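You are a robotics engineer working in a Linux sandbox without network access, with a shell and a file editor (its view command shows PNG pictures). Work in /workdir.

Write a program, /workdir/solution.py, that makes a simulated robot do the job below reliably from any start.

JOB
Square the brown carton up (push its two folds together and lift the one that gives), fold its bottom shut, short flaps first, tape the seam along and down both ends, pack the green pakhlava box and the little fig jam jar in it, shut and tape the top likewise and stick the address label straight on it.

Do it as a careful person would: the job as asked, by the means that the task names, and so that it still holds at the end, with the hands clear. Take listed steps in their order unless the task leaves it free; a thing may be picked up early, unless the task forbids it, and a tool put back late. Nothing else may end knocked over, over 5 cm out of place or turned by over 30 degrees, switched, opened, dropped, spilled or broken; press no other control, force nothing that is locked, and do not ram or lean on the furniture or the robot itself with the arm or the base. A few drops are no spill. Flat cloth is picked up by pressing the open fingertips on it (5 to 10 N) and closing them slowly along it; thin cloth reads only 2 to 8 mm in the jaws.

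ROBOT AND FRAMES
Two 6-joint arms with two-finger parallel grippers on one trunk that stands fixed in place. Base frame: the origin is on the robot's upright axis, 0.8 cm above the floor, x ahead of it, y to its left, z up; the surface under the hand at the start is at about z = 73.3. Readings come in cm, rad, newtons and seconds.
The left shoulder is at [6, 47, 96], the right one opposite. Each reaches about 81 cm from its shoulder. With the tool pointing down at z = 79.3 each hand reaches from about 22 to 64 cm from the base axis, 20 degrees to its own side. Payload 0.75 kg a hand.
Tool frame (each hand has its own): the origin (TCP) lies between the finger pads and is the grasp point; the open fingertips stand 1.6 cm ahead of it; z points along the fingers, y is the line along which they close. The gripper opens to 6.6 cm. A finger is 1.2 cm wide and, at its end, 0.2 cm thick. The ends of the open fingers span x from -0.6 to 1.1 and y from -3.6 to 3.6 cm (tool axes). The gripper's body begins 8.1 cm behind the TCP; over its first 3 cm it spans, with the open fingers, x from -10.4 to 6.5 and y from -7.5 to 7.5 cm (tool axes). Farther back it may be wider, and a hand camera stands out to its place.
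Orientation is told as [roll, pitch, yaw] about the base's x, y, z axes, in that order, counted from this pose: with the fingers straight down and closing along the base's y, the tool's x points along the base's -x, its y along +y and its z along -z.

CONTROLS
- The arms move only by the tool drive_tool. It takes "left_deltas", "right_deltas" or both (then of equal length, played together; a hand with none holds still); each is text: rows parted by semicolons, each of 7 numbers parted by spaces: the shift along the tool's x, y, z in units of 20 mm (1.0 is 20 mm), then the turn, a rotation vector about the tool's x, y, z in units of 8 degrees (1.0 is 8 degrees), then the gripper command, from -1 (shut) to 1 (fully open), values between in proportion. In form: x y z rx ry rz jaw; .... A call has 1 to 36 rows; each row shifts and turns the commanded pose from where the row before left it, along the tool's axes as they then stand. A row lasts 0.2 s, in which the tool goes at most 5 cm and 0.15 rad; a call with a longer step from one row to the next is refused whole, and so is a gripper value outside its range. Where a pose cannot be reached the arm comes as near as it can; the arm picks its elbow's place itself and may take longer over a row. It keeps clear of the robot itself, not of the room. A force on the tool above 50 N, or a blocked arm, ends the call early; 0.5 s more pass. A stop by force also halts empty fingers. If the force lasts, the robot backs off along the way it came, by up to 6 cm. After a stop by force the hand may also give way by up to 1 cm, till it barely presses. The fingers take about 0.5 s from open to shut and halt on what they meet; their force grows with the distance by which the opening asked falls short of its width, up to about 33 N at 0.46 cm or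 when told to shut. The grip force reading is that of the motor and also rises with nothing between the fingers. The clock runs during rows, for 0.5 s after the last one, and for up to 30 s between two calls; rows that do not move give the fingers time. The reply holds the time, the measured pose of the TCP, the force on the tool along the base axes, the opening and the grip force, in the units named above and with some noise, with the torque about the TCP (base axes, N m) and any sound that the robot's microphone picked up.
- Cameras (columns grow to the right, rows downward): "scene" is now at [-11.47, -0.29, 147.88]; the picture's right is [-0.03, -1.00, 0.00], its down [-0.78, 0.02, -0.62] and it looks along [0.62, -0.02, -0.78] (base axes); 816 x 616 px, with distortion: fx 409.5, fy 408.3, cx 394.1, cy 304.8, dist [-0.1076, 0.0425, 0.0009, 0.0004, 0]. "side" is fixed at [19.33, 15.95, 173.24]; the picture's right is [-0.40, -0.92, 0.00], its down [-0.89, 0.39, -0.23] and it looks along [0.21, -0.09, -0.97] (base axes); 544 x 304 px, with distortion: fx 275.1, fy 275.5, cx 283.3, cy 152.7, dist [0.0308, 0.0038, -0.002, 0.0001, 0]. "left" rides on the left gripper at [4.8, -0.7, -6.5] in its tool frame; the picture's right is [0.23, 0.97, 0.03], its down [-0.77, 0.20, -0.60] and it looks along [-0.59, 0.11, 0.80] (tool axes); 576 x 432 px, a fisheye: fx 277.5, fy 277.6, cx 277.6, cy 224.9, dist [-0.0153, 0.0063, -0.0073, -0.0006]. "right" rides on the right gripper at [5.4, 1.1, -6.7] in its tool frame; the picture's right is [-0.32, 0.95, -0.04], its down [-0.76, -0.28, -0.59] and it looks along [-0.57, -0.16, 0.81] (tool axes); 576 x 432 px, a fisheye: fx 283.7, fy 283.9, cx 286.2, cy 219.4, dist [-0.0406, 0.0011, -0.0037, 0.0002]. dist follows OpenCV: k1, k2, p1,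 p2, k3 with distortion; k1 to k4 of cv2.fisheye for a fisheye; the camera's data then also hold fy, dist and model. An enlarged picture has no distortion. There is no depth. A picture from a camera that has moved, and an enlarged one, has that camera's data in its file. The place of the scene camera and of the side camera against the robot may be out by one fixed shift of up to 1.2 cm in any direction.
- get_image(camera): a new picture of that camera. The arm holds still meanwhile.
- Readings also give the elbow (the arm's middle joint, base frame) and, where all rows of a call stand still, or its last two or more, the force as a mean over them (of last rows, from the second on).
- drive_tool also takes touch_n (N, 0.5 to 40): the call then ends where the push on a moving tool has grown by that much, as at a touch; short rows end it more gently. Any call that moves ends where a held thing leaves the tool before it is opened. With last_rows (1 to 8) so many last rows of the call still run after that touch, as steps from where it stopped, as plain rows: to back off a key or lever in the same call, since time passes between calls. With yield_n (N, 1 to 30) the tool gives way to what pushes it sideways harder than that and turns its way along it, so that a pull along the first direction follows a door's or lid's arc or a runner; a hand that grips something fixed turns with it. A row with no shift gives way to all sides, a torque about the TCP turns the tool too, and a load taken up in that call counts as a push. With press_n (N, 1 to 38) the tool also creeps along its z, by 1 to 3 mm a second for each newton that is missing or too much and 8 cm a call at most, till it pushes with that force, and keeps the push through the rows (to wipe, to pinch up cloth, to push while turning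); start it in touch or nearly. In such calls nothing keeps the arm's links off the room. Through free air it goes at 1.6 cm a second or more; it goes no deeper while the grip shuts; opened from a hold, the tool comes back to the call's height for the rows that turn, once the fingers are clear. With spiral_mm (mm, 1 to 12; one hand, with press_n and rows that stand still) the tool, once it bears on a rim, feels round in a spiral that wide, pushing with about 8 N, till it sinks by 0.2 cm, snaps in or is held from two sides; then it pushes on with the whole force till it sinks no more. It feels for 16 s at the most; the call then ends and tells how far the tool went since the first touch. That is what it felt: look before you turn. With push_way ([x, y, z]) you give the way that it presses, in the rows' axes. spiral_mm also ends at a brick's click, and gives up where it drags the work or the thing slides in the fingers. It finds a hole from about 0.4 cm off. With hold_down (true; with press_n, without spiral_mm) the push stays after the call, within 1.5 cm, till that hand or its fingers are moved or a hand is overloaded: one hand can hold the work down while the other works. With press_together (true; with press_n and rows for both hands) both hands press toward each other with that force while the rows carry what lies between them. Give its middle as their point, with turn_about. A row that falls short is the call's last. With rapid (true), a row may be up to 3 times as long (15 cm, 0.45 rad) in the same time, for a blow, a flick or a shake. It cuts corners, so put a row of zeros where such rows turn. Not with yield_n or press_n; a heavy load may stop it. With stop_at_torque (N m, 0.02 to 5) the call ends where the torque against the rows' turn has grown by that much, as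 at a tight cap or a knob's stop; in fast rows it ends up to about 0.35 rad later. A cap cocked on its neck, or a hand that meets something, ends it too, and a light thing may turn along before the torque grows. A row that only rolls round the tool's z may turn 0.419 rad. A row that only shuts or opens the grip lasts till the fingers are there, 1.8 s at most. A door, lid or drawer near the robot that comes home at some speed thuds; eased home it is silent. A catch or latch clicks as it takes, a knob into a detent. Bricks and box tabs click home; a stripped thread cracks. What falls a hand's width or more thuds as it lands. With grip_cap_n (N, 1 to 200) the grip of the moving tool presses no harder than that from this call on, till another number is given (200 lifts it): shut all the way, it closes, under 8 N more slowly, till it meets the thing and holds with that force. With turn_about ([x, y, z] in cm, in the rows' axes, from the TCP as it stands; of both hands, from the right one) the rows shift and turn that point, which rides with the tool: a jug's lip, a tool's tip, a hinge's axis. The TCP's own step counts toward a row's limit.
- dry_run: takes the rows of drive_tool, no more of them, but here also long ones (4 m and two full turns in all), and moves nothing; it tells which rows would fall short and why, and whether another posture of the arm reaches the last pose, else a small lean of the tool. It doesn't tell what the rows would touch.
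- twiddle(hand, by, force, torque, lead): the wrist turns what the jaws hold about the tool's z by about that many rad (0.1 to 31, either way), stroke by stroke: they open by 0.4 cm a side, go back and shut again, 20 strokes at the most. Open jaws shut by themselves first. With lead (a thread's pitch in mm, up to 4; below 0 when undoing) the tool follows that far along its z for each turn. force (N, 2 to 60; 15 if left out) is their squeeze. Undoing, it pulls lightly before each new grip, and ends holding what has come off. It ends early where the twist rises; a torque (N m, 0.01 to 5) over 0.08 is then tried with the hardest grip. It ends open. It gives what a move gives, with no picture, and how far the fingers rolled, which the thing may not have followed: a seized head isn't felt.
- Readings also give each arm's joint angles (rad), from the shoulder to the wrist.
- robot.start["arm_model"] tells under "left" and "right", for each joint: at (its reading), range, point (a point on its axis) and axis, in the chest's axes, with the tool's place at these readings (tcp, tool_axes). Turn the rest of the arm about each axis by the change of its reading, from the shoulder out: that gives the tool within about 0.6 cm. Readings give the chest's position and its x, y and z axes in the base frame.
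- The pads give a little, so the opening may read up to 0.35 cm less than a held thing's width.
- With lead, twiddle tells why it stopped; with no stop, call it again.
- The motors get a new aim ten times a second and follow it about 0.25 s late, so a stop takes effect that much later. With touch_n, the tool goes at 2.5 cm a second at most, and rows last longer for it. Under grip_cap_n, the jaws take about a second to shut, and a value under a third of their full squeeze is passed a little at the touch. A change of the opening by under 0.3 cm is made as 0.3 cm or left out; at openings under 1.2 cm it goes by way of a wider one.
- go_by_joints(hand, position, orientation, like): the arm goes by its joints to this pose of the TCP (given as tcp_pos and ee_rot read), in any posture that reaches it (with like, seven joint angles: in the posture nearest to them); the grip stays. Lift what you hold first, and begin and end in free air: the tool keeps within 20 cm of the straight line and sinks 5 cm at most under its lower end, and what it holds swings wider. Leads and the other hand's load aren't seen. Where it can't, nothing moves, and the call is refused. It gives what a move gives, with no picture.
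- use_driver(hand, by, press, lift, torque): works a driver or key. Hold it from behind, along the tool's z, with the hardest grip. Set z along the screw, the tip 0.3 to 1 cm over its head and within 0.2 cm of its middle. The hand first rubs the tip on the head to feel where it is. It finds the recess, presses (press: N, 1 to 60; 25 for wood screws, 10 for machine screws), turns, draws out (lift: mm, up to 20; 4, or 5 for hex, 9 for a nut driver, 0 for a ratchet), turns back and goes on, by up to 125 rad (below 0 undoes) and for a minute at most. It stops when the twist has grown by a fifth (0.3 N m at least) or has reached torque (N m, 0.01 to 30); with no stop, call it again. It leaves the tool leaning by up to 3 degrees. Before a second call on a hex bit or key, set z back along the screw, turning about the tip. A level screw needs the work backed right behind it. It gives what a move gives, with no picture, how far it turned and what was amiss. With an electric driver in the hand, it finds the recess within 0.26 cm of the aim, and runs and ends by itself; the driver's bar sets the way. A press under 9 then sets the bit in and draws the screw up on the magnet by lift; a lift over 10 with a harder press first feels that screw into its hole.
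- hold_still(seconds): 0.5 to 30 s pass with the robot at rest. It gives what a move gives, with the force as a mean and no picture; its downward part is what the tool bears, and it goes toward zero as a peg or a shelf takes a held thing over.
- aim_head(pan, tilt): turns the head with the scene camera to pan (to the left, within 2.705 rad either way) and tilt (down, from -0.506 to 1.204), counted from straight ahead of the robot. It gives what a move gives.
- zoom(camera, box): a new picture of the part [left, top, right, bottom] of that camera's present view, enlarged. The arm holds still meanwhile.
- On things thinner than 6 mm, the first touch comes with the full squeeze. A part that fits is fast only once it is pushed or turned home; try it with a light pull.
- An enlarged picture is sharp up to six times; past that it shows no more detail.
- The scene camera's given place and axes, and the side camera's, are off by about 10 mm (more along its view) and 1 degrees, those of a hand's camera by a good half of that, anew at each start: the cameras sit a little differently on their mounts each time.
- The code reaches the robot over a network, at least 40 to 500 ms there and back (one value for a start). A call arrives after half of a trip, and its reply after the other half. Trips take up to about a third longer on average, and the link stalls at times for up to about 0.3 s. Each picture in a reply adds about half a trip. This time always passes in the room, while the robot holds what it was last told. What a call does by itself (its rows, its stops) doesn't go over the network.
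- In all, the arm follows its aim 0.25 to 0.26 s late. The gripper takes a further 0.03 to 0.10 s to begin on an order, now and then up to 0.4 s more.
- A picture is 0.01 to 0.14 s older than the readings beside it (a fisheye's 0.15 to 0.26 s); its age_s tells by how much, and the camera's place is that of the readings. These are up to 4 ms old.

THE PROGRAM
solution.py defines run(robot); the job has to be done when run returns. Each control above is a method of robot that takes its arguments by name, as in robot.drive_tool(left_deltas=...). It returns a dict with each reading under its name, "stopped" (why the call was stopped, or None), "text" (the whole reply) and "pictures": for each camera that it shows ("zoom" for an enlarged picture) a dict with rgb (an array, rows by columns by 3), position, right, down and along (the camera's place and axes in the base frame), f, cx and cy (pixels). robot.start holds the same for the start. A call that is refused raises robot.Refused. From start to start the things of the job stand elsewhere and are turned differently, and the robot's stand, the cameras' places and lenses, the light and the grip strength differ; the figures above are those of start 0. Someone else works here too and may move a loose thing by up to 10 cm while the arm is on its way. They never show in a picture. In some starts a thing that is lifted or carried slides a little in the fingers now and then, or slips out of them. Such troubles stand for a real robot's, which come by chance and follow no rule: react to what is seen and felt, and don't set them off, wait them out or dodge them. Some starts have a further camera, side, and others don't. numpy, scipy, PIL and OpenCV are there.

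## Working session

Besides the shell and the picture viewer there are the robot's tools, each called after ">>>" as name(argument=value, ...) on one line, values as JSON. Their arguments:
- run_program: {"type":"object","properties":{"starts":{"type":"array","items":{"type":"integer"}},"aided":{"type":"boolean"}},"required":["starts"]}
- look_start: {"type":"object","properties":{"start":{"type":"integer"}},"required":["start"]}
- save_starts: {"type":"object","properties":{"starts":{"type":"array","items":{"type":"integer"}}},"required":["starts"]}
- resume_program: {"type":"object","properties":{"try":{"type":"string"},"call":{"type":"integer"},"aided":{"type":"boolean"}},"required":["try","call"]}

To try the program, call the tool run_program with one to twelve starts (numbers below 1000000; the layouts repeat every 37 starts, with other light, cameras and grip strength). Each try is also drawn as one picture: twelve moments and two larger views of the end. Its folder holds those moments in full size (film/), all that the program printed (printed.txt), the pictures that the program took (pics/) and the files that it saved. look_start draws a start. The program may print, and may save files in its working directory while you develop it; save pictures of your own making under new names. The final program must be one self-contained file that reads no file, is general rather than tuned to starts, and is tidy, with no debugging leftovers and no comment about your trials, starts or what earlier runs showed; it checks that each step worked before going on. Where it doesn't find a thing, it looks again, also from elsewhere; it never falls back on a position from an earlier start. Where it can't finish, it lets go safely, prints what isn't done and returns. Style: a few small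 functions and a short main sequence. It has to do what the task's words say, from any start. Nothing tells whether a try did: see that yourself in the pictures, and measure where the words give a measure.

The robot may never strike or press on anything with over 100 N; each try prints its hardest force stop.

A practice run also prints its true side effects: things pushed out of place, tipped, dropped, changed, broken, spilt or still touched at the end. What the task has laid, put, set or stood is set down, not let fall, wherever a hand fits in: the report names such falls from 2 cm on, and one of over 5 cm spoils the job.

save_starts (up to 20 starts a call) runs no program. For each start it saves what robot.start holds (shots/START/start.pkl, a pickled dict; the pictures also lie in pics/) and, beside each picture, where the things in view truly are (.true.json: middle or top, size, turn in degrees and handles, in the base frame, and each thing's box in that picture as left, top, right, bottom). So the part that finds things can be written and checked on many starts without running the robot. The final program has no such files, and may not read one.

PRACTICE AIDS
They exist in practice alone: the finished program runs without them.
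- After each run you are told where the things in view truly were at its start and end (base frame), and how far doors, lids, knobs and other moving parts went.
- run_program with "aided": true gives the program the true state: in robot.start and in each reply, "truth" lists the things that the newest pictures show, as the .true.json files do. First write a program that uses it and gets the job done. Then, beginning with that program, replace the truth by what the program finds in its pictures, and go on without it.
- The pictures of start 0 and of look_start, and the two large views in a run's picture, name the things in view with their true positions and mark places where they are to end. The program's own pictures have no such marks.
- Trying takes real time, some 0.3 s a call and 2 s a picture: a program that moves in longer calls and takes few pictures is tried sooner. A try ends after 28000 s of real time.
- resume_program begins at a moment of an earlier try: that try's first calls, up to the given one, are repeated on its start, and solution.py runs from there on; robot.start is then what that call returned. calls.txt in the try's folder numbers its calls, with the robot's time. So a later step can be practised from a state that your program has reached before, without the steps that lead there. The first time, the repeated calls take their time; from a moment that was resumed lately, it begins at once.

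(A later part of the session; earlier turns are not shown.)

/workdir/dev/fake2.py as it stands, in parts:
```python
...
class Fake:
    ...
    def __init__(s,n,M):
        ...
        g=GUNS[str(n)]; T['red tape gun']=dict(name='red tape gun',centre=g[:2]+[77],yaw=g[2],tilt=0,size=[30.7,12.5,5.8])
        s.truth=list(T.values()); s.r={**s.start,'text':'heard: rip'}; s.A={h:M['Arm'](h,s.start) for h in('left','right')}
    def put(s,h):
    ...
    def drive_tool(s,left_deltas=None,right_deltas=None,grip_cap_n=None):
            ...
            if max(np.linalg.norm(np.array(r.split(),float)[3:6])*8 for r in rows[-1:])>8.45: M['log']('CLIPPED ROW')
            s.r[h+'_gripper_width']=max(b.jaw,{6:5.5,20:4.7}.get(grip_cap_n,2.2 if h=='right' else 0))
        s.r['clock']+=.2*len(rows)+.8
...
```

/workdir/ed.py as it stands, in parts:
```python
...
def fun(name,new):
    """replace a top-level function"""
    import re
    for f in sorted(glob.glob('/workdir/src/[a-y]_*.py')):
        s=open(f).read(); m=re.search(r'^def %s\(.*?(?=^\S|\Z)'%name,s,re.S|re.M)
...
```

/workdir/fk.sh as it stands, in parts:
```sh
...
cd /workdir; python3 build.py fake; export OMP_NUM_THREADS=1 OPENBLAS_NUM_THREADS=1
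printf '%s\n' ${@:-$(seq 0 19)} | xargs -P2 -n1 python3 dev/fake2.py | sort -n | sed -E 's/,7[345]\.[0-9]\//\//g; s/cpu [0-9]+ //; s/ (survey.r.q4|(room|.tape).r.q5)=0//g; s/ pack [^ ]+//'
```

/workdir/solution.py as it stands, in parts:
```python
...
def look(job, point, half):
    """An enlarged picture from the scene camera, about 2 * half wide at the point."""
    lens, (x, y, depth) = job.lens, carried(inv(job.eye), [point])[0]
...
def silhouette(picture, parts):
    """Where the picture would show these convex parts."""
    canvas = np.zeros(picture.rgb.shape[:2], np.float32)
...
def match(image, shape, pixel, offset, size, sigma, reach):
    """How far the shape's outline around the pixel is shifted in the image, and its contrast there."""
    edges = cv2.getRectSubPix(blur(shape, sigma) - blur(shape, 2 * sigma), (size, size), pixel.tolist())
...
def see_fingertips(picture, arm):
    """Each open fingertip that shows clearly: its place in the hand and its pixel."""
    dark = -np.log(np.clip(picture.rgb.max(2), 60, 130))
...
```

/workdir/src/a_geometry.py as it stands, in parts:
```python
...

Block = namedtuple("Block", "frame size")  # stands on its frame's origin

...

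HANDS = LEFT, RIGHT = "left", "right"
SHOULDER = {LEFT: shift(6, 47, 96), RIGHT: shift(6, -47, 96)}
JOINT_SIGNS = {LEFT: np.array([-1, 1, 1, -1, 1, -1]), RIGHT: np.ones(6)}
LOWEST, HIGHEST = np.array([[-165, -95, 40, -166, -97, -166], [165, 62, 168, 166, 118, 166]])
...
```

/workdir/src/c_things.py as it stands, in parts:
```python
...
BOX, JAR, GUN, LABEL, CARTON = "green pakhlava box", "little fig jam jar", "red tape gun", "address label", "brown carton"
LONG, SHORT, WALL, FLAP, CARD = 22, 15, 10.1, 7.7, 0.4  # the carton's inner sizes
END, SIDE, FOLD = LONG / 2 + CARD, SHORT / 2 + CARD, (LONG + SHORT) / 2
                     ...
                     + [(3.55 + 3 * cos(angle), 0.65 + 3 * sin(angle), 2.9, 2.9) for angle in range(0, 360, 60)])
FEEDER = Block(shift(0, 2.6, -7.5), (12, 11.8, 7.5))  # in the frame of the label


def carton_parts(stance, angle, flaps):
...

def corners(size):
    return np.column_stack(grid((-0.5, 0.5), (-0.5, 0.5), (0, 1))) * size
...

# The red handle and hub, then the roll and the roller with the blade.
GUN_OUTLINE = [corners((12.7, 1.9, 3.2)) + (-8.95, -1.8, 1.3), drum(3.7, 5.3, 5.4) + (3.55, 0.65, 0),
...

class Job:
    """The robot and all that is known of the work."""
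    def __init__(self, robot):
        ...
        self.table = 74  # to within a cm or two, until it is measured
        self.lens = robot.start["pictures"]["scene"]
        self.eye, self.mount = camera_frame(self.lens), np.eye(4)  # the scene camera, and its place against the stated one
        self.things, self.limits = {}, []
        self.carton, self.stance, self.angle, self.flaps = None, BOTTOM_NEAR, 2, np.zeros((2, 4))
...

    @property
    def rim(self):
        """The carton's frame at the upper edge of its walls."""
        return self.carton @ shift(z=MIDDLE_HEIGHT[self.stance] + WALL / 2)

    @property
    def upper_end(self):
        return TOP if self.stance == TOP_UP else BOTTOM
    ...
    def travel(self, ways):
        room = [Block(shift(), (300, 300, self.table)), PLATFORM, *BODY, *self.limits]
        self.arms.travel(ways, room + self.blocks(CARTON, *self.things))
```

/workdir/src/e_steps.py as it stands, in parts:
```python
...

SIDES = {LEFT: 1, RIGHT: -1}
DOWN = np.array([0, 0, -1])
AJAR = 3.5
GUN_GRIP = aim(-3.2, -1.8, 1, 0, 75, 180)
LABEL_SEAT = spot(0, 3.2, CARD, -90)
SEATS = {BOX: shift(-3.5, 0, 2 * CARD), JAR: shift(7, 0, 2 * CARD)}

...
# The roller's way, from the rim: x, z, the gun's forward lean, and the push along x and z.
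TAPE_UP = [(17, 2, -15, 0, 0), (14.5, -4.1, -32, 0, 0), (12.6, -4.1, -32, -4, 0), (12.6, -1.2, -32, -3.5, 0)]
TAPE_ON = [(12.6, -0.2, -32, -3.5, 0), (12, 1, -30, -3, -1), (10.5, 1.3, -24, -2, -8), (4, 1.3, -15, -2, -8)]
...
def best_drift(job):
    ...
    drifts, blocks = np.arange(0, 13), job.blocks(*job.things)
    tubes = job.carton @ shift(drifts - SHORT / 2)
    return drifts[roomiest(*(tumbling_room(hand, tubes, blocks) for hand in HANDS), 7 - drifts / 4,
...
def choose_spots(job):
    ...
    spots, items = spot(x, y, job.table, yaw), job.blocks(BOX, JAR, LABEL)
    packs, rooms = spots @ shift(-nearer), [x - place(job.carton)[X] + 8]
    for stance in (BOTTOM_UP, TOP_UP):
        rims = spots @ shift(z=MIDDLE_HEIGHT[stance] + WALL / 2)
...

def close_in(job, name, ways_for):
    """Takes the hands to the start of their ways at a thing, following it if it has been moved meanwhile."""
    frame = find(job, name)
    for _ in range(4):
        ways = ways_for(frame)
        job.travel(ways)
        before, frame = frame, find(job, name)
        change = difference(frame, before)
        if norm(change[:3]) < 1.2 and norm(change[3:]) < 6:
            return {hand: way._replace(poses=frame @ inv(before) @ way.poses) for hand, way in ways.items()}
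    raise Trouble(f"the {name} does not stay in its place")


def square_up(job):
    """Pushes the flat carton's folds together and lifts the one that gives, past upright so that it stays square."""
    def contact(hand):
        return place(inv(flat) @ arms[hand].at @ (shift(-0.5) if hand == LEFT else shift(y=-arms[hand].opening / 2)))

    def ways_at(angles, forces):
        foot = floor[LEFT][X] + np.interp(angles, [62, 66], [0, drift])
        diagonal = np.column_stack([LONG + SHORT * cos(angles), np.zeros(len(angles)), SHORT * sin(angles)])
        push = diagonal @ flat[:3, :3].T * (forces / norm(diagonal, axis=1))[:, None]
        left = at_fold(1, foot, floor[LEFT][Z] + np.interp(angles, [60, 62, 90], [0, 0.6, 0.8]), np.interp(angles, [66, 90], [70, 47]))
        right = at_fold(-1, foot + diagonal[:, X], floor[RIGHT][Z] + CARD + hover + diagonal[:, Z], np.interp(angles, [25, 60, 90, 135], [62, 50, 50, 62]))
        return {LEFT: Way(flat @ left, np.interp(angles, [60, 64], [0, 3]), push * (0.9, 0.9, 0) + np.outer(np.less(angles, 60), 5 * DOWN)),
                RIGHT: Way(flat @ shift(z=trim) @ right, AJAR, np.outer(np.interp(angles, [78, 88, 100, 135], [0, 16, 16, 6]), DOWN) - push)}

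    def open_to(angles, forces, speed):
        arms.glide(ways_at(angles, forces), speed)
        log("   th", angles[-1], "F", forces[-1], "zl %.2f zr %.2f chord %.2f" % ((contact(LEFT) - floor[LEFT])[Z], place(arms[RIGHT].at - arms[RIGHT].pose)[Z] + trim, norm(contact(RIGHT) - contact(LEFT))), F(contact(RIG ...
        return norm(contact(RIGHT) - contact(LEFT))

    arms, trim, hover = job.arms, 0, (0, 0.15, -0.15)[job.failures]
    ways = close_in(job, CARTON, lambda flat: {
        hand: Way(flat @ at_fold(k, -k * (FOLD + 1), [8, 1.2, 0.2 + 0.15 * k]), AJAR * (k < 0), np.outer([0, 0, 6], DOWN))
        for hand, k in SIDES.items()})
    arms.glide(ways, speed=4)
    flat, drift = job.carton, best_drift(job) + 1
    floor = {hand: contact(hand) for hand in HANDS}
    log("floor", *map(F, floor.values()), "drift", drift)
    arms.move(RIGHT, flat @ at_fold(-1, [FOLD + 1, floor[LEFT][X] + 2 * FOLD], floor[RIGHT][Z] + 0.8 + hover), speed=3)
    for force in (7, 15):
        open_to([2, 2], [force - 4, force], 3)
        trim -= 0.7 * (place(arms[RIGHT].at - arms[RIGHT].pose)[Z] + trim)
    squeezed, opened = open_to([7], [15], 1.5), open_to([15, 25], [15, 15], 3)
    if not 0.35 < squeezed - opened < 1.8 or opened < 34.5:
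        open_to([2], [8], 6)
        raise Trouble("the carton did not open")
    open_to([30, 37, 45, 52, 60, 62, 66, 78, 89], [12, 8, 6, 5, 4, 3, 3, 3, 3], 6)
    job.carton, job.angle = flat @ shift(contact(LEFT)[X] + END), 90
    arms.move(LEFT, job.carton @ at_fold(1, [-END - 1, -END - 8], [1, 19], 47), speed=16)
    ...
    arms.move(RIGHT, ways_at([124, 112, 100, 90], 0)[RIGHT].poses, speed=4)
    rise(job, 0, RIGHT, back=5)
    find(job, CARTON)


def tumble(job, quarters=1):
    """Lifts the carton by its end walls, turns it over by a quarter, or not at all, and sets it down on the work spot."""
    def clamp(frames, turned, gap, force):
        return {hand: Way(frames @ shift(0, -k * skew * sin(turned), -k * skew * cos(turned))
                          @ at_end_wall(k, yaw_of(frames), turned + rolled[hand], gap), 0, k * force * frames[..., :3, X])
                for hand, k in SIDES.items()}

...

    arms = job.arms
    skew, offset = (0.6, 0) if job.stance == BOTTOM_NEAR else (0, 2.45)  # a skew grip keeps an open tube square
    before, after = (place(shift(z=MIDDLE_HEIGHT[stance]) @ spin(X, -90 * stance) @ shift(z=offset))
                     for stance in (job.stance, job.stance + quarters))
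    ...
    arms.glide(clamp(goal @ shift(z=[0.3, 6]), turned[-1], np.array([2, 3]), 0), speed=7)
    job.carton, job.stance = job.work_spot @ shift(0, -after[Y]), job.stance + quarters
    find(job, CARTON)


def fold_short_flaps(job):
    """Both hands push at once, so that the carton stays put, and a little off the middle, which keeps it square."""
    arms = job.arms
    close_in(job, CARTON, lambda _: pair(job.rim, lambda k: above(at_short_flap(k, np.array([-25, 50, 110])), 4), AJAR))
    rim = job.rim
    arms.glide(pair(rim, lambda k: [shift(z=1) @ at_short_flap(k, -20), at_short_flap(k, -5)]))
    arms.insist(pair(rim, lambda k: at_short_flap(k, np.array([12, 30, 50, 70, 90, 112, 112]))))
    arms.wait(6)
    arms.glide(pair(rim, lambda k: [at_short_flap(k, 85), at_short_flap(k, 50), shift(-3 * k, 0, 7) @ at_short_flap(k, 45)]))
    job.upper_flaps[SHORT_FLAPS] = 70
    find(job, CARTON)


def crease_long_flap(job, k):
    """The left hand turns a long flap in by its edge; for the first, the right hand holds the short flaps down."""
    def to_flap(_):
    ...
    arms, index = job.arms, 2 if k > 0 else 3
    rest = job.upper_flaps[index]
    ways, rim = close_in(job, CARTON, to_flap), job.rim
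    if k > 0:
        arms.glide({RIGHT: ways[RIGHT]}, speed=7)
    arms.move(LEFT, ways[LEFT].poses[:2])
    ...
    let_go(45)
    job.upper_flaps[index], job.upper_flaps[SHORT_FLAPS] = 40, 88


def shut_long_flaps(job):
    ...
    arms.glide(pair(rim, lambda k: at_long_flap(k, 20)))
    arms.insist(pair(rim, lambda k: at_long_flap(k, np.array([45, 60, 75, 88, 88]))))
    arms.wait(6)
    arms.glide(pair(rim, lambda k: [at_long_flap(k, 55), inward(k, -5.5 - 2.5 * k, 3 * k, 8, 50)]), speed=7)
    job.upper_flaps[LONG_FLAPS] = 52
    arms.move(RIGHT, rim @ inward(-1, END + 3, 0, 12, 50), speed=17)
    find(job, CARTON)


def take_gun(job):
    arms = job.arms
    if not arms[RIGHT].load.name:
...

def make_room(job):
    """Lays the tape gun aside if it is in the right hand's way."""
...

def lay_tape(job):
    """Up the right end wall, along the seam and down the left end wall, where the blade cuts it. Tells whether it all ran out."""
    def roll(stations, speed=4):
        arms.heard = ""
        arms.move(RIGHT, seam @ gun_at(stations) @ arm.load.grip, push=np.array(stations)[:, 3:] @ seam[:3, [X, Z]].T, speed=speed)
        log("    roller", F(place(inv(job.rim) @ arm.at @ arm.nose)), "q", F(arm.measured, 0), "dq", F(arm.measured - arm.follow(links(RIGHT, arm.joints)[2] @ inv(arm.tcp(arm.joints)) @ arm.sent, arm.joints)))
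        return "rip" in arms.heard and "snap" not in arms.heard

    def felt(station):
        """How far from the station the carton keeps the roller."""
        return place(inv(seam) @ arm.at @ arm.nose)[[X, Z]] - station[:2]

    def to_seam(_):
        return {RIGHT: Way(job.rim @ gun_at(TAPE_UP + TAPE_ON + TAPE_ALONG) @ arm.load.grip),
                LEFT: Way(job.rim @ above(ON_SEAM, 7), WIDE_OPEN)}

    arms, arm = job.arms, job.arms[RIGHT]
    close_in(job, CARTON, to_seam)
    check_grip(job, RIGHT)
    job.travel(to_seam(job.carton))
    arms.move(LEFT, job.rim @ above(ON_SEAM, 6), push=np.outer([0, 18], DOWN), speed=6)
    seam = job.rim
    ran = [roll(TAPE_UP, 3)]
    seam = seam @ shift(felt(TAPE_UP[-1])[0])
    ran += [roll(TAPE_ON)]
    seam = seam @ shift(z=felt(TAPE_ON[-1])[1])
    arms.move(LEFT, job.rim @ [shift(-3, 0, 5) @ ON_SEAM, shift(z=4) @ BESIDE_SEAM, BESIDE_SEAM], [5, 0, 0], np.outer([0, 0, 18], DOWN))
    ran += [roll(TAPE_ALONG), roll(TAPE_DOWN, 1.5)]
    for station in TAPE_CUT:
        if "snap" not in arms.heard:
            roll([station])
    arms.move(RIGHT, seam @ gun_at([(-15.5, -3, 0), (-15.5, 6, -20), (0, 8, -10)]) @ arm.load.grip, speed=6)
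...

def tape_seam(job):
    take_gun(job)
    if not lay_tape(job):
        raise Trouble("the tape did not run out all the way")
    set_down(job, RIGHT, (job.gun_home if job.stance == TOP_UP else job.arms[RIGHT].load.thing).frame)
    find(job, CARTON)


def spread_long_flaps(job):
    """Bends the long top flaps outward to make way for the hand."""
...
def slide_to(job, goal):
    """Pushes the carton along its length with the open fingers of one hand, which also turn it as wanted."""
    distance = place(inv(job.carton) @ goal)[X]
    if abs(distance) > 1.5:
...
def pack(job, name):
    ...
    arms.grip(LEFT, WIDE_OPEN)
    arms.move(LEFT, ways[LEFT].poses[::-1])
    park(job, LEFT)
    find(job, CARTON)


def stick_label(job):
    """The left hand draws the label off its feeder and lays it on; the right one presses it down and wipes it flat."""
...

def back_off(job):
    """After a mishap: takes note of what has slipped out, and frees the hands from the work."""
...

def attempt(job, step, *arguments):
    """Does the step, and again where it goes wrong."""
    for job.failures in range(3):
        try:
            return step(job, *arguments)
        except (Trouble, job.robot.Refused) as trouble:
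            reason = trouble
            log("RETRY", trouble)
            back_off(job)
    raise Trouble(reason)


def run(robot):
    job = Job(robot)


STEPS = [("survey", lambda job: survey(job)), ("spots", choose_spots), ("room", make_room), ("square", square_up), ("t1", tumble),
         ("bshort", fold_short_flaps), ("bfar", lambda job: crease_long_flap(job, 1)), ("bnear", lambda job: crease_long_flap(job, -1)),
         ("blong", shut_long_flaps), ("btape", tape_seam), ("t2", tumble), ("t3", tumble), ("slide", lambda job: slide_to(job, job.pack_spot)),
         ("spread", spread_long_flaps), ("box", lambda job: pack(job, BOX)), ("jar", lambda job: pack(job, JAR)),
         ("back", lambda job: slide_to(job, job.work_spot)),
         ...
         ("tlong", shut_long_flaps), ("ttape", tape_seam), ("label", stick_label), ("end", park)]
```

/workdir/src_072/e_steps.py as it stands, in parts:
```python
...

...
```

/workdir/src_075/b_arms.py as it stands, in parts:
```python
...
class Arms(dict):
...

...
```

```bash
cd /workdir && cp src/d_vision.py /tmp/d_old.py && cat > src/d_vision.py <<'EOF'
# ------------------------------------------------------------------ pictures

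Picture = namedtuple("Picture", "rgb frame focus centre grey")  # grey: the table's colour
# Colours: the least and the most hue, saturation and brightness, all against the table's.
BROWN, RED = ((20, 0.17, -1.3), (85, 0.62, 0.4)), ((-35, 0.5, -1.2), (30, 3, 0.7))
GREEN, YELLOW = ((110, 0.25, -1.7), (180, 3, 0.4)), ((63, 0.55, -1), (100, 3, 0.6))
DARK, WARM = ((-180, 0, -5), (180, 0.5, -0.38)), ((-35, 0.22, -1.2), (85, 3, 0.7))
FINGER = np.array([(side * x, y, -depth) for depth, x, thickness in ((0, 0.5, 0.1), (0.3, 0.6, 0.11), (5.7, 2.4, 1.9))
                   for side in (-1, 1) for y in (0, thickness)])


def camera_frame(shot):
    return np.vstack([np.transpose([shot[key] for key in ("right", "down", "along", "position")]), [0, 0, 0, 1]])


def blur(image, sigma):
    return cv2.GaussianBlur(np.float32(image), (0, 0), sigma)


def look(job, point, half):
    """An enlarged picture from the scene camera, about 2 * half wide at the point."""
    lens, (x, y, depth) = job.lens, carried(inv(camera_frame(job.lens) @ job.mount), [point])[0]
    middle = np.array([x, y]) / depth * lens["f"] * (1 + lens["dist"][0] * (x * x + y * y) / depth ** 2)
    size = np.array(lens["rgb"].shape[1::-1]) - 1
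    reach = np.minimum(half * lens["f"] / depth * np.array([1, 0.75]), size / 2)
    middle = np.clip(middle + (lens["cx"], lens["cy"]), reach, size - reach)
    shot = job.robot.zoom(camera="scene", box=[int(edge) for edge in (*middle - reach, *middle + reach)])["pictures"]["zoom"]
    return Picture(blur(shot["rgb"], 1), camera_frame(shot) @ job.mount, shot["f"], (shot["cx"], shot["cy"]), job.grey)


def look_at(job, name):
    frame, size = job.blocks(CARTON)[0] if name == CARTON else job.things[name]
    return look(job, place(frame @ shift(z=size[Z] / 2)), 19 if max(size) < 20 else 32)


def overview(job):
    return look(job, (45, -10, job.table), 72)


def look_by_hand(job, hand):
    """An enlarged picture from a hand's camera, whose place is corrected by where the fingertips show."""
    arm, shot = job.arms[hand], job.robot.zoom(camera=hand, box=[96, 16, 480, 304])["pictures"]["zoom"]
    rgb, frame = blur(shot["rgb"], 1), arm.at @ TIPS_TO_TCP @ inv(arm.tcp(arm.measured)) @ camera_frame(shot)
    picture, errors = Picture(rgb, frame, shot["f"], (shot["cx"], shot["cy"]), table_colour(rgb)), []
    for tip, pixel in see_fingertips(picture, arm):
        known, ray = place(arm.at @ shift(*tip) - frame), rays(picture, pixel)
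        errors.append(known - ray * (known @ ray) / (ray @ ray))
    return picture._replace(frame=shift(*np.mean(errors, 0)) @ frame) if errors else picture


def seen_from(frame, picture):
    return picture._replace(frame=inv(frame) @ picture.frame)


def project(picture, points):
    view = (np.asarray(points) - place(picture.frame)) @ picture.frame[:3, :3]
    return view[..., :2] / np.maximum(view[..., 2:], 1) * picture.focus + picture.centre


def rays(picture, pixels):
    return np.insert((pixels - np.array(picture.centre)) / picture.focus, 2, 1, axis=-1) @ picture.frame[:3, :3].T


def level_with(picture, pixel, height):
    """The point at that height which the pixel shows."""
    ray = rays(picture, pixel)
    return place(picture.frame) + ray * (height - place(picture.frame)[Z]) / ray[Z]


def colours_at(picture, xs, ys, zs):
    pixels = np.clip(project(picture, np.column_stack(grid(xs, ys, zs))), 0, np.array(picture.rgb.shape[1::-1]) - 1)
    return picture.rgb[tuple(np.int32(pixels).T[::-1])]


def table_colour(colours):
    return np.median(colours[colours.min(-1) >= np.median(colours.min(-1))], 0)


def tints(picture):
    red, green, blue = np.moveaxis(np.log((picture.rgb + 4) / (picture.grey + 4)), -1, 0)
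    return np.dstack([atan(green - blue, red - green), np.hypot(green - blue, red - green), np.max([red, green, blue], 0)])


def evidence(job, picture, colour):
    """1 where the picture shows the colour, -1 where it is plain, and near 0 where the colour could be hidden."""
    tint = tints(picture)
    plain = (tint[..., 1] < 0.17) * np.interp(tint[..., 2], [-0.9, -0.5], [0, 1])
    across = np.cross(place(job.edge - picture.frame), job.edge[:3, Y])
    over_table = rays(picture, np.dstack(np.indices(plain.shape)[::-1])) @ across > 0
    return np.float32(np.where(cv2.inRange(tint, *np.array(colour)) * over_table, 1, -np.maximum(plain, 0.1)))


def silhouette(picture, parts, holes=()):
    """Where the picture would show these convex parts."""
    canvas = np.zeros(picture.rgb.shape[:2], np.float32)
    for i, part in enumerate([*parts, *holes]):
        cv2.fillConvexPoly(canvas, cv2.convexHull(np.int32(project(picture, part) * 16)), float(i < len(parts)), shift=4)
    return canvas


def match(image, shape, pixel, offset, size, sigma, reach):
    """How far the shape's outline around the pixel is shifted in the image, and its contrast there."""
    edges = cv2.getRectSubPix(blur(shape, sigma) - blur(shape, 2 * sigma), (size, size), pixel.tolist())
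    edges *= np.outer(np.hanning(size), np.hanning(size)) ** 0.5
    edges /= np.where(edges > 0, edges[edges > 0].sum(), -edges[edges < 0].sum()) + 1e-3
    contrast = cv2.matchTemplate(cv2.getRectSubPix(image, (size + 2 * reach,) * 2, (pixel + offset).tolist()), edges, cv2.TM_CCORR)
    return offset + np.subtract(cv2.minMaxLoc(contrast)[3], reach), contrast.max()


def best_fit(signs, shape_for, spans):
    """The changes, each within its span, with which the shape best covers the evidence."""
    def cost(shares):
        return 100 * shares @ shares - np.sum(shape_for(*shares * spans) * signs)

    return spans * differential_evolution(cost, [(-1, 1)] * len(spans), x0=np.zeros(len(spans)), popsize=6, maxiter=40,
                                          recombination=0.9, tol=0, polish=False, seed=0).x


def see_fingertips(picture, arm):
    """Each open fingertip that shows clearly: its place in the hand and its pixel."""
    dark = -np.log(np.clip(picture.rgb.max(2), 60, 130))
    fingers = silhouette(seen_from(arm.at, picture), [(FINGER + (0, arm.opening / 2, 0)) * (1, side, 1) for side in (-1, 1)])
    rough, _ = match(dark, fingers, project(picture, place(arm.at)), 0, 341, 4, 170)
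    for tip in np.array([(0, side * (arm.opening / 2 + 0.05), 0) for side in (-1, 1)]):
        pixel = project(picture, place(arm.at @ shift(*tip)))
        offset, contrast = match(dark, fingers, pixel, rough, 51, 1, 22)
        if contrast > 0.25:
            yield tip, pixel + offset


# ------------------------------------------------------------------ finding things

# outline: gives the parts that have the thing's colour, and the holes in them, for values near one of the guesses
Model = namedtuple("Model", "name frame outline guesses spans")
# The colour that tells a thing (the label by its feeder), how far to either side its turn is sought, and the least contrast.
LOOKS = {CARTON: (BROWN, 45, 0.7), GUN: (RED, 180, 0.85), BOX: (GREEN, 90, 1), JAR: (YELLOW, 0, 1), LABEL: (DARK, 60, 1)}


def carton_model(job, stance):
    def outline(angle, *upper_flaps):
        flaps = job.flaps.copy()
        flaps[job.upper_end] = upper_flaps
        return carton_parts(stance, max(angle, 2), flaps), []

    angles = range(2, 120, 22) if stance == BOTTOM_NEAR else [job.angle]
    spans = [15 * (job.flaps[BOTTOM].min() < 30)] + [0 if stance % 2 else 14] * 4
    return Model(CARTON, job.carton, outline, [(angle, *job.upper_flaps) for angle in angles], spans)


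def thing_model(job, name, leeway):
    def outline(width, height):
        size = job.things[name].size * (width, width, height)
        if name == LABEL:
            return [FEEDER_OUTLINE], [corners(size)]
        return {GUN: GUN_OUTLINE[:2], BOX: [corners(size)], JAR: [drum(0.5, 0.79, 1.12) * size[X]]}[name], []

    return Model(name, job.things[name].frame, outline, [(1, 1)], [leeway, leeway * (name == BOX)])


def locate(job, picture, model):
    """Seeks a thing all over the picture. Returns the contrast along its outline, its frame and the outline's values."""
    def shape(frame, values):
        return silhouette(seen_from(frame, picture), *model.outline(*values))

    def at_pixel(turn, values):
        middle = np.vstack(model.outline(*values)[0]).mean(0)
        height = job.table + middle[Z] + FEEDER.size[Z] * (model.name == LABEL)
        return spot(*level_with(picture, pixel, height), yaw_of(model.frame) + turn) @ shift(*-middle), values

    def changed(x, y, yaw, *changes):
        return rough[0] @ spot(x, y, 0, yaw), np.add(rough[1], changes)

    colour, turns, _ = LOOKS[model.name]
    signs, pixel = evidence(job, picture, colour), np.array(picture.rgb.shape[1::-1]) / 2
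    options = [(turn, values) for turn in range(-turns, turns + 1, 15) for values in model.guesses]
    for reach in (380, 50):
        scale = picture.focus / max(norm(place(at_pixel(*options[0])[0] - picture.frame)), 10)
        found = [(*match(signs, shape(*at_pixel(*option)), pixel, 0, 701, 0.6 * scale, reach), option) for option in options]
        offset, _, option = max(found, key=lambda result: result[1])
        pixel = pixel + offset
    rough = at_pixel(*option)
    frame, values = changed(*best_fit(signs, lambda *changes: shape(*changed(*changes)), [1.5, 1.5, 14, *model.spans]))
    return match(signs, shape(frame, values), pixel, 0, 901, 0.2 * scale, 0)[1], frame, values


def views(job, model):
    """Pictures in which to seek a thing: as the arms stand, with the arms out of the way, and from a hand above it."""
    hand = LEFT if place(model.frame)[Y] > 0 else RIGHT
    yield look_at(job, model.name)
    if model.name in (BOX, JAR) and norm(place(job.arms[hand].at - model.frame)) < 20:
        yield look_by_hand(job, hand)
    job.park()
    yield overview(job)
    job.travel({hand: Way(spot(*place(model.frame), -25 * SIDES[hand]) @ aim(-9, 0, 20, 0, 90), WIDE_OPEN)})
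    yield look_by_hand(job, hand)


def find(job, name, leeway=0):
    """Takes note of where the thing now is and returns its frame; leeway is how much its size may be out by."""
    model = carton_model(job, job.stance) if name == CARTON else thing_model(job, name, leeway)
    for picture in views(job, model):
        contrast, frame, values = locate(job, picture, model)
        if contrast > LOOKS[name][2]:
            if name == CARTON:
                job.carton, job.angle = frame, max(values[0], 2)
            else:
                job.things[name] = Block(frame, job.things[name].size * values[[0, 0, 1]])
            return frame
    raise Trouble(f"the {name} is not to be seen")


def find_stance(job, *stances):
    picture = look_at(job, CARTON)
    job.stance = max(stances, key=lambda stance: locate(job, picture, carton_model(job, stance))[0])
    find(job, CARTON)


def find_table(job):
    """Takes note of the table's colour and its near edge."""
    def edge(x, yaw):
        return spot(26 + x, -5, job.table, yaw)

    def top(x, yaw):
        return silhouette(picture, [[*carried(edge(x, yaw), [(0, -45, 0), (0, 45, 0)]), (50, -50, job.table), (50, 40, job.table)]])

    picture = overview(job)
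    job.grey = table_colour(colours_at(picture, np.arange(33, 67), np.arange(-60, 50), job.table))
    job.edge = edge(*best_fit(np.sign(tints(picture._replace(grey=job.grey))[..., 2] + 0.45), top, [11, 12]))


def find_gun_in_hand(job):
    """Takes note of how the gun has slid and drooped between the pads."""
    def slid(x, z, droop):
        return arm.at @ shift(x, 0, z - 1.5) @ spin(Y, droop) @ shift(z=1.5) @ inv(arm.load.grip)

    def shape(*changes):
        return silhouette(seen_from(slid(*changes), picture), GUN_OUTLINE)

    arm = job.arms[RIGHT]
    picture = look(job, place(slid(0, 0, 0)), 23)
    arm.load = arm.load._replace(grip=inv(slid(*best_fit(evidence(job, picture, WARM), shape, [2.5, 2.5, 30]))) @ arm.at)


# ------------------------------------------------------------------ checking the work


def confirm_flaps(job, which, angle):
    """Takes note of the angle that upper flaps were bent to, unless one of them still shows where it stood."""
    before = job.flaps.copy()
    job.upper_flaps[which] = angle
    find(job, CARTON)
    picture = look_at(job, CARTON)
    signs, picture = evidence(job, picture, BROWN), seen_from(job.carton, picture)
    covered = silhouette(picture, carton_parts(job.stance, job.angle, job.flaps))
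    for part in carton_parts(job.stance, job.angle, before):
        if np.sum(signs[silhouette(picture, [part]) > covered] - 0.5) > 400:
            job.flaps = before
            raise Trouble("a flap did not stay as it was bent")


def is_packed(job, name):
    picture = look_at(job, CARTON)
    opening = silhouette(seen_from(job.rim, picture), [corners((LONG, SHORT, 0))])
    return blur(opening * evidence(job, picture, LOOKS[name][0]) > 0, 10).max() > 0.45


def shows_tape(picture, xs, zs):
    """Whether the seam's line is redder there than the card to either side of it."""
    near, middle, far = (np.log(np.median(colours_at(picture, xs, y + np.linspace(-0.8, 0.8, 9), zs), 0) + 4) for y in (-4.8, 0, 4.8))
    return (middle - (near + far) / 2) @ (2, -1, 0) > 0.08


def check_tape(job):
    """The scene camera sees the seam and the left end wall, the right hand's camera the right one."""
    job.park(LEFT)
    find(job, CARTON)
    scene, heights = seen_from(job.rim, look_at(job, CARTON)), (-1.5, -2, -2.5)
    job.travel({RIGHT: Way(job.rim @ aim(END + 7, -5, 1, 130, 22, -90), WIDE_OPEN)})
    if not all(shows_tape(scene, (x - 1, x, x + 1), 0.2) for x in (-8, 0, 8)):
        raise Trouble("the tape does not cover the seam")
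    if not shows_tape(scene, -END, heights) or not shows_tape(seen_from(job.rim, look_by_hand(job, RIGHT)), END, heights):
        raise Trouble("the tape does not run down both ends")


def check_label(job, seat):
    def shape(x, y, yaw):
        return silhouette(seen_from(seat @ spot(x, y, 0, yaw), picture), [corners(SIZES[LABEL])])

    picture = look_at(job, CARTON)
    white = -evidence(job, picture, WARM) * silhouette(seen_from(job.rim, picture), [corners((2 * END, 2 * SIDE, CARD))])
    x, y, yaw = best_fit(white, shape, [4, 4, 30])
    if np.average(white, weights=shape(x, y, yaw)) < 0.7:
        raise Trouble("the label does not lie on the carton")
    if abs(yaw) > 8:
        raise Trouble("the label is askew")


EOF
cat > /tmp/e.py <<'EOF'
from ed import *
import re
# things
sub('''FEEDER = Block(shift(0, 2.6, -7.5), (12, 11.8, 7.5))  # in the frame of the label
''','''FEEDER = Block(shift(0, 2.6, -7.5), (12, 11.8, 7.5))  # in the frame of the label
FEEDER_OUTLINE = corners((11.7, 10.8, 7.5)) + (0, 3, -7.5)
''')
s=open('/workdir/src/c_things.py').read()
i=s.index('def corners(size)'); k=s.index('# The red handle and hub'); j=s.index('class Job:')
shapes,outl=s[i:k],s[k:j]
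s=s[:i]+s[j:]
s=s.replace('FEEDER = Block(',outl.rstrip()+'\nFEEDER = Block(')
s=s.replace('LONG, SHORT, WALL, FLAP, CARD =','SIZES = {BOX: (12, 5.5, 3.35), JAR: (4.5, 4.5, 5), GUN: (30.7, 12.5, 5.8), LABEL: (7.6, 11.4, 0)}  # the jar\'s is its lid\'s width\nLONG, SHORT, WALL, FLAP, CARD =')
s=s.replace('''        self.lens = robot.start["pictures"]["scene"]
        self.eye, self.mount = camera_frame(self.lens), np.eye(4)  # the scene camera, and its place against the stated one
''','''        self.grey = self.edge = None  # the table's colour and near edge
        self.lens, self.mount = None, np.eye(4)  # the scene camera, and its true place against the stated one
''')
s=s.replace('''        self.arms.travel(ways, room + self.blocks(CARTON, *self.things))
''','''        self.arms.travel(ways, room + self.blocks(CARTON, *self.things))

    def park(self, *hands):
        self.travel({hand: Way(aim(42, 34 * SIDES[hand] - 4, self.table + 32, -20 * SIDES[hand], 45)) for hand in hands or HANDS})
''')
open('/workdir/src/c_things.py','w').write(s)
sub('Block = namedtuple("Block"',shapes+'Block = namedtuple("Block"')
sub('HANDS = LEFT, RIGHT = "left", "right"\n','HANDS = LEFT, RIGHT = "left", "right"\nSIDES = {LEFT: 1, RIGHT: -1}\n')
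sub('SIDES = {LEFT: 1, RIGHT: -1}\nDOWN','DOWN','/workdir/src/e_steps.py')
sub('import re\n','')
sub('''        self.robot, self.heard = robot, ""''','''        self.robot = robot''')
sub('''        self.heard += "".join(re.findall("heard:(.*)", reply["text"]))\n''','')
fun('park','')
f='/workdir/src/e_steps.py'; s=open(f).read()
s=re.sub(r'park\(job(?:, )?',r'job.park(',s); s=re.sub(r' *log\(.*\n','',s); open(f,'w').write(s)
sub("LABEL_SEAT = spot(0, 3.2, CARD, -90)","LABEL_SEAT = spot(0, 2.8, CARD, -90)")
sub('''    packs, rooms = spots @ shift(-nearer), [x - place(job.carton)[X] + 8]
''','''    packs = spots @ shift(-nearer)
    rooms = [place(inv(job.edge) @ spots)[:, X] - 7, place(inv(job.edge) @ packs)[:, X] - 3]
''')
fun('close_in','''
def close_in(job, name, ways_for):
    """Takes the hands to the start of their ways at a thing, following it if it has been moved meanwhile."""
    frame = find(job, name)
    for _ in range(4):
        ways = ways_for(frame)
        job.travel(ways)
        before, reached, frame = frame, [arm.joints for arm in job.arms.values()], find(job, name)
        change = difference(frame, before)
        if norm(change[:3]) < 1.2 and norm(change[3:]) < 6:
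            if not np.allclose(reached, [arm.joints for arm in job.arms.values()]):
                job.travel(ways)
            return {hand: way._replace(poses=frame @ inv(before) @ way.poses) for hand, way in ways.items()}
    raise Trouble(f"the {name} does not stay in its place")


def calibrate(job):
    """Finds from pictures of the fingertips how the camera truly sits and what the joints' readings are out by."""
    def unpack(errors):
        camera, *zeros = np.split(errors * np.array([1.5] * 6 + [1, 0.15, 0.15, 2.5, 2.5, 2.5] * 2), 3)
        return moved(np.eye(4), camera), dict(zip(HANDS, zeros))

    def misses(errors):
        mount, zeros = unpack(errors)
        pixels = np.ravel([project(picture._replace(frame=picture.frame @ mount), place(links(hand, joints + zeros[hand])[2] @ shift(*tip))) - pixel
                           for picture, hand, joints, tip, pixel in sightings])
        return np.concatenate([pixels / (16 + pixels ** 2) ** 0.25, errors])

    sightings = []
    for x, y, z, bearing, dip, roll in SHOWN_POSES:
        job.travel(pair(shift(0, 4 * job.failures - 10), lambda k: aim(x, k * y, z, -k * bearing, dip, k * roll), WIDE_OPEN))
        for hand, arm in job.arms.items():
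            picture = look(job, place(arm.at), 14)
            sightings += [(picture, hand, arm.measured, *seen) for seen in see_fingertips(picture, arm)]
    fit = least_squares(misses, np.zeros(18))
    if (abs(fit.fun[:-18]) < 2).sum() < 32:
        raise Trouble("the fingertips were not seen well enough")
    job.mount, zeros = unpack(fit.x)
    for hand, arm in job.arms.items():
        arm.zeros = zeros[hand]


def get_ready(job):
    job.arms.call("aim_head", pan=-0.1, tilt=0.9)
    job.lens = job.robot.get_image(camera="scene")["pictures"]["scene"]
    job.limits = [Block(shift(), (300, 300, job.table + 10)), Block(shift(90), (62, 300, 115))]
    job.park()
    calibrate(job)


def feel_table(job):
    """Lowers the left hand beside the flat carton until the table holds it up."""
    beside = job.carton @ at_fold(1, -FOLD - 2, 0.35)
    job.travel({LEFT: Way(above(beside, 8), 0)})
    for height in np.arange(2, -3, -0.6):
        job.arms.move(LEFT, shift(z=height) @ beside, push=4 * DOWN, speed=4)
        reached = place(job.arms[LEFT].at - beside)[Z]
        if reached > height:
            job.table += reached
            return rise(job, 8, LEFT)
    raise Trouble("the table is not to be felt")


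def survey(job):
    """Finds the table and the things on it, and plans where to work."""
    job.park()
    find_table(job)
    job.carton = spot(45, -10, job.table, -80)
    for name, y, yaw in ((BOX, 25, 0), (JAR, 25, 0), (LABEL, 25, -90), (GUN, -45, 0)):  # where to begin looking
        job.things[name] = Block(spot(45, y, job.table, yaw), np.array(SIZES[name]))
        find(job, name, 0.12)
    behind = shift(*place(find(job, CARTON))) @ shift(23, 12)
    job.limits = [Block(behind @ spin(Y, 35) @ shift(15), (30, 56, 34))]  # the leaflet leans there
    feel_table(job)
    job.park()
    for name in (CARTON, *SIZES):
        find(job, name, 0.08)
    choose_spots(job)
''')
sub('''AJAR = 3.5
''','''AJAR = 3.5
SHOWN_POSES = [(20, 11, 106, 120, 5, 20), (18, 7, 112, 95, 45, 10), (25, 5, 107, 40, 0, 70), (31, 8, 93, 20, 0, 25),
               (41, 14, 89, 90, 30, 15), (39, 7, 89, 100, 50, 45), (32, 6, 89, 105, 55, 20), (27, 11, 91, 145, 65, 25)]
''')
# square_up
sub('''    ways = close_in(job, CARTON, lambda flat: {
        hand: Way(flat @ at_fold(k, -k * (FOLD + 1), [8, 1.2, 0.2 + 0.15 * k]), AJAR * (k < 0), np.outer([0, 0, 6], DOWN))
        for hand, k in SIDES.items()})
    arms.glide(ways, speed=4)
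    flat, drift = job.carton, best_drift(job) + 1
''','''    find(job, CARTON)
    if job.angle > 76:
        return
    ways = close_in(job, CARTON, lambda _: {
        hand: Way(job.flat @ at_fold(k, -k * (FOLD + 1), [8, 1.2, 0.2 + 0.15 * k]), AJAR * (k < 0), np.outer([0, 0, 6], DOWN))
        for hand, k in SIDES.items()})
    arms.glide(ways, speed=4)
    flat, drift = job.flat, best_drift(job) + 1
''')
sub('''    for force in (7, 15):
        open_to([2, 2], [force - 4, force], 3)
        trim -= 0.7 * (place(arms[RIGHT].at - arms[RIGHT].pose)[Z] + trim)
    squeezed, opened = open_to([7], [15], 1.5), open_to([15, 25], [15, 15], 3)
    if not 0.35 < squeezed - opened < 1.8 or opened < 34.5:
        open_to([2], [8], 6)
        raise Trouble("the carton did not open")
    open_to([30, 37, 45, 52, 60, 62, 66, 78, 89], [12, 8, 6, 5, 4, 3, 3, 3, 3], 6)
''','''    if job.angle < 9:
        for force in (7, 15):
            open_to([2, 2], [force - 4, force], 3)
            trim -= 0.7 * (place(arms[RIGHT].at - arms[RIGHT].pose)[Z] + trim)
        squeezed, opened = open_to([7], [15], 1.5), open_to([15, 25], [15, 15], 3)
        if not 0.35 < squeezed - opened < 1.8 or opened < 34.5:
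            open_to([2], [8], 6)
            raise Trouble("the carton did not open")
    else:
        open_to([min(job.angle, 55) - 2] * 2, [0, np.interp(job.angle, [25, 50], [14, 5])], 4)
    angles = np.array([angle for angle in (30, 37, 45, 52, 60, 62, 66, 78, 89) if angle > min(job.angle, 55)])
    open_to(angles, np.interp(angles, [30, 37, 45, 62], [12, 8, 6, 3]), 6)
''')
sub('''    rise(job, 0, RIGHT, back=5)
    find(job, CARTON)
''','''    rise(job, 0, RIGHT, back=5)
    find(job, CARTON)
    if job.angle <= 76:
        raise Trouble("the carton did not stay square")
''')
sub("    tubes = job.carton @ shift(drifts - SHORT / 2)","    tubes = job.flat @ shift(drifts - SHORT / 2)")
sub('''    @property
    def upper_end(self):''','''    @property
    def flat(self):
        """The frame that the lying carton would have if it sank flat."""
        return self.carton @ shift(SHORT / 2 * (1 - cos(self.angle)))

    @property
    def upper_end(self):''')
sub('def tumble(job, quarters=1):','def tumble(job, quarters):')
sub('''    job.carton, job.stance = job.work_spot @ shift(0, -after[Y]), job.stance + quarters
    find(job, CARTON)
''','''    job.carton, job.stance = job.work_spot @ shift(0, -after[Y]), job.stance + quarters


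def turn_to(job, stance):
    if job.failures:
        find_stance(job, stance - 1, stance)
    if job.stance != stance:
        tumble(job, 1)
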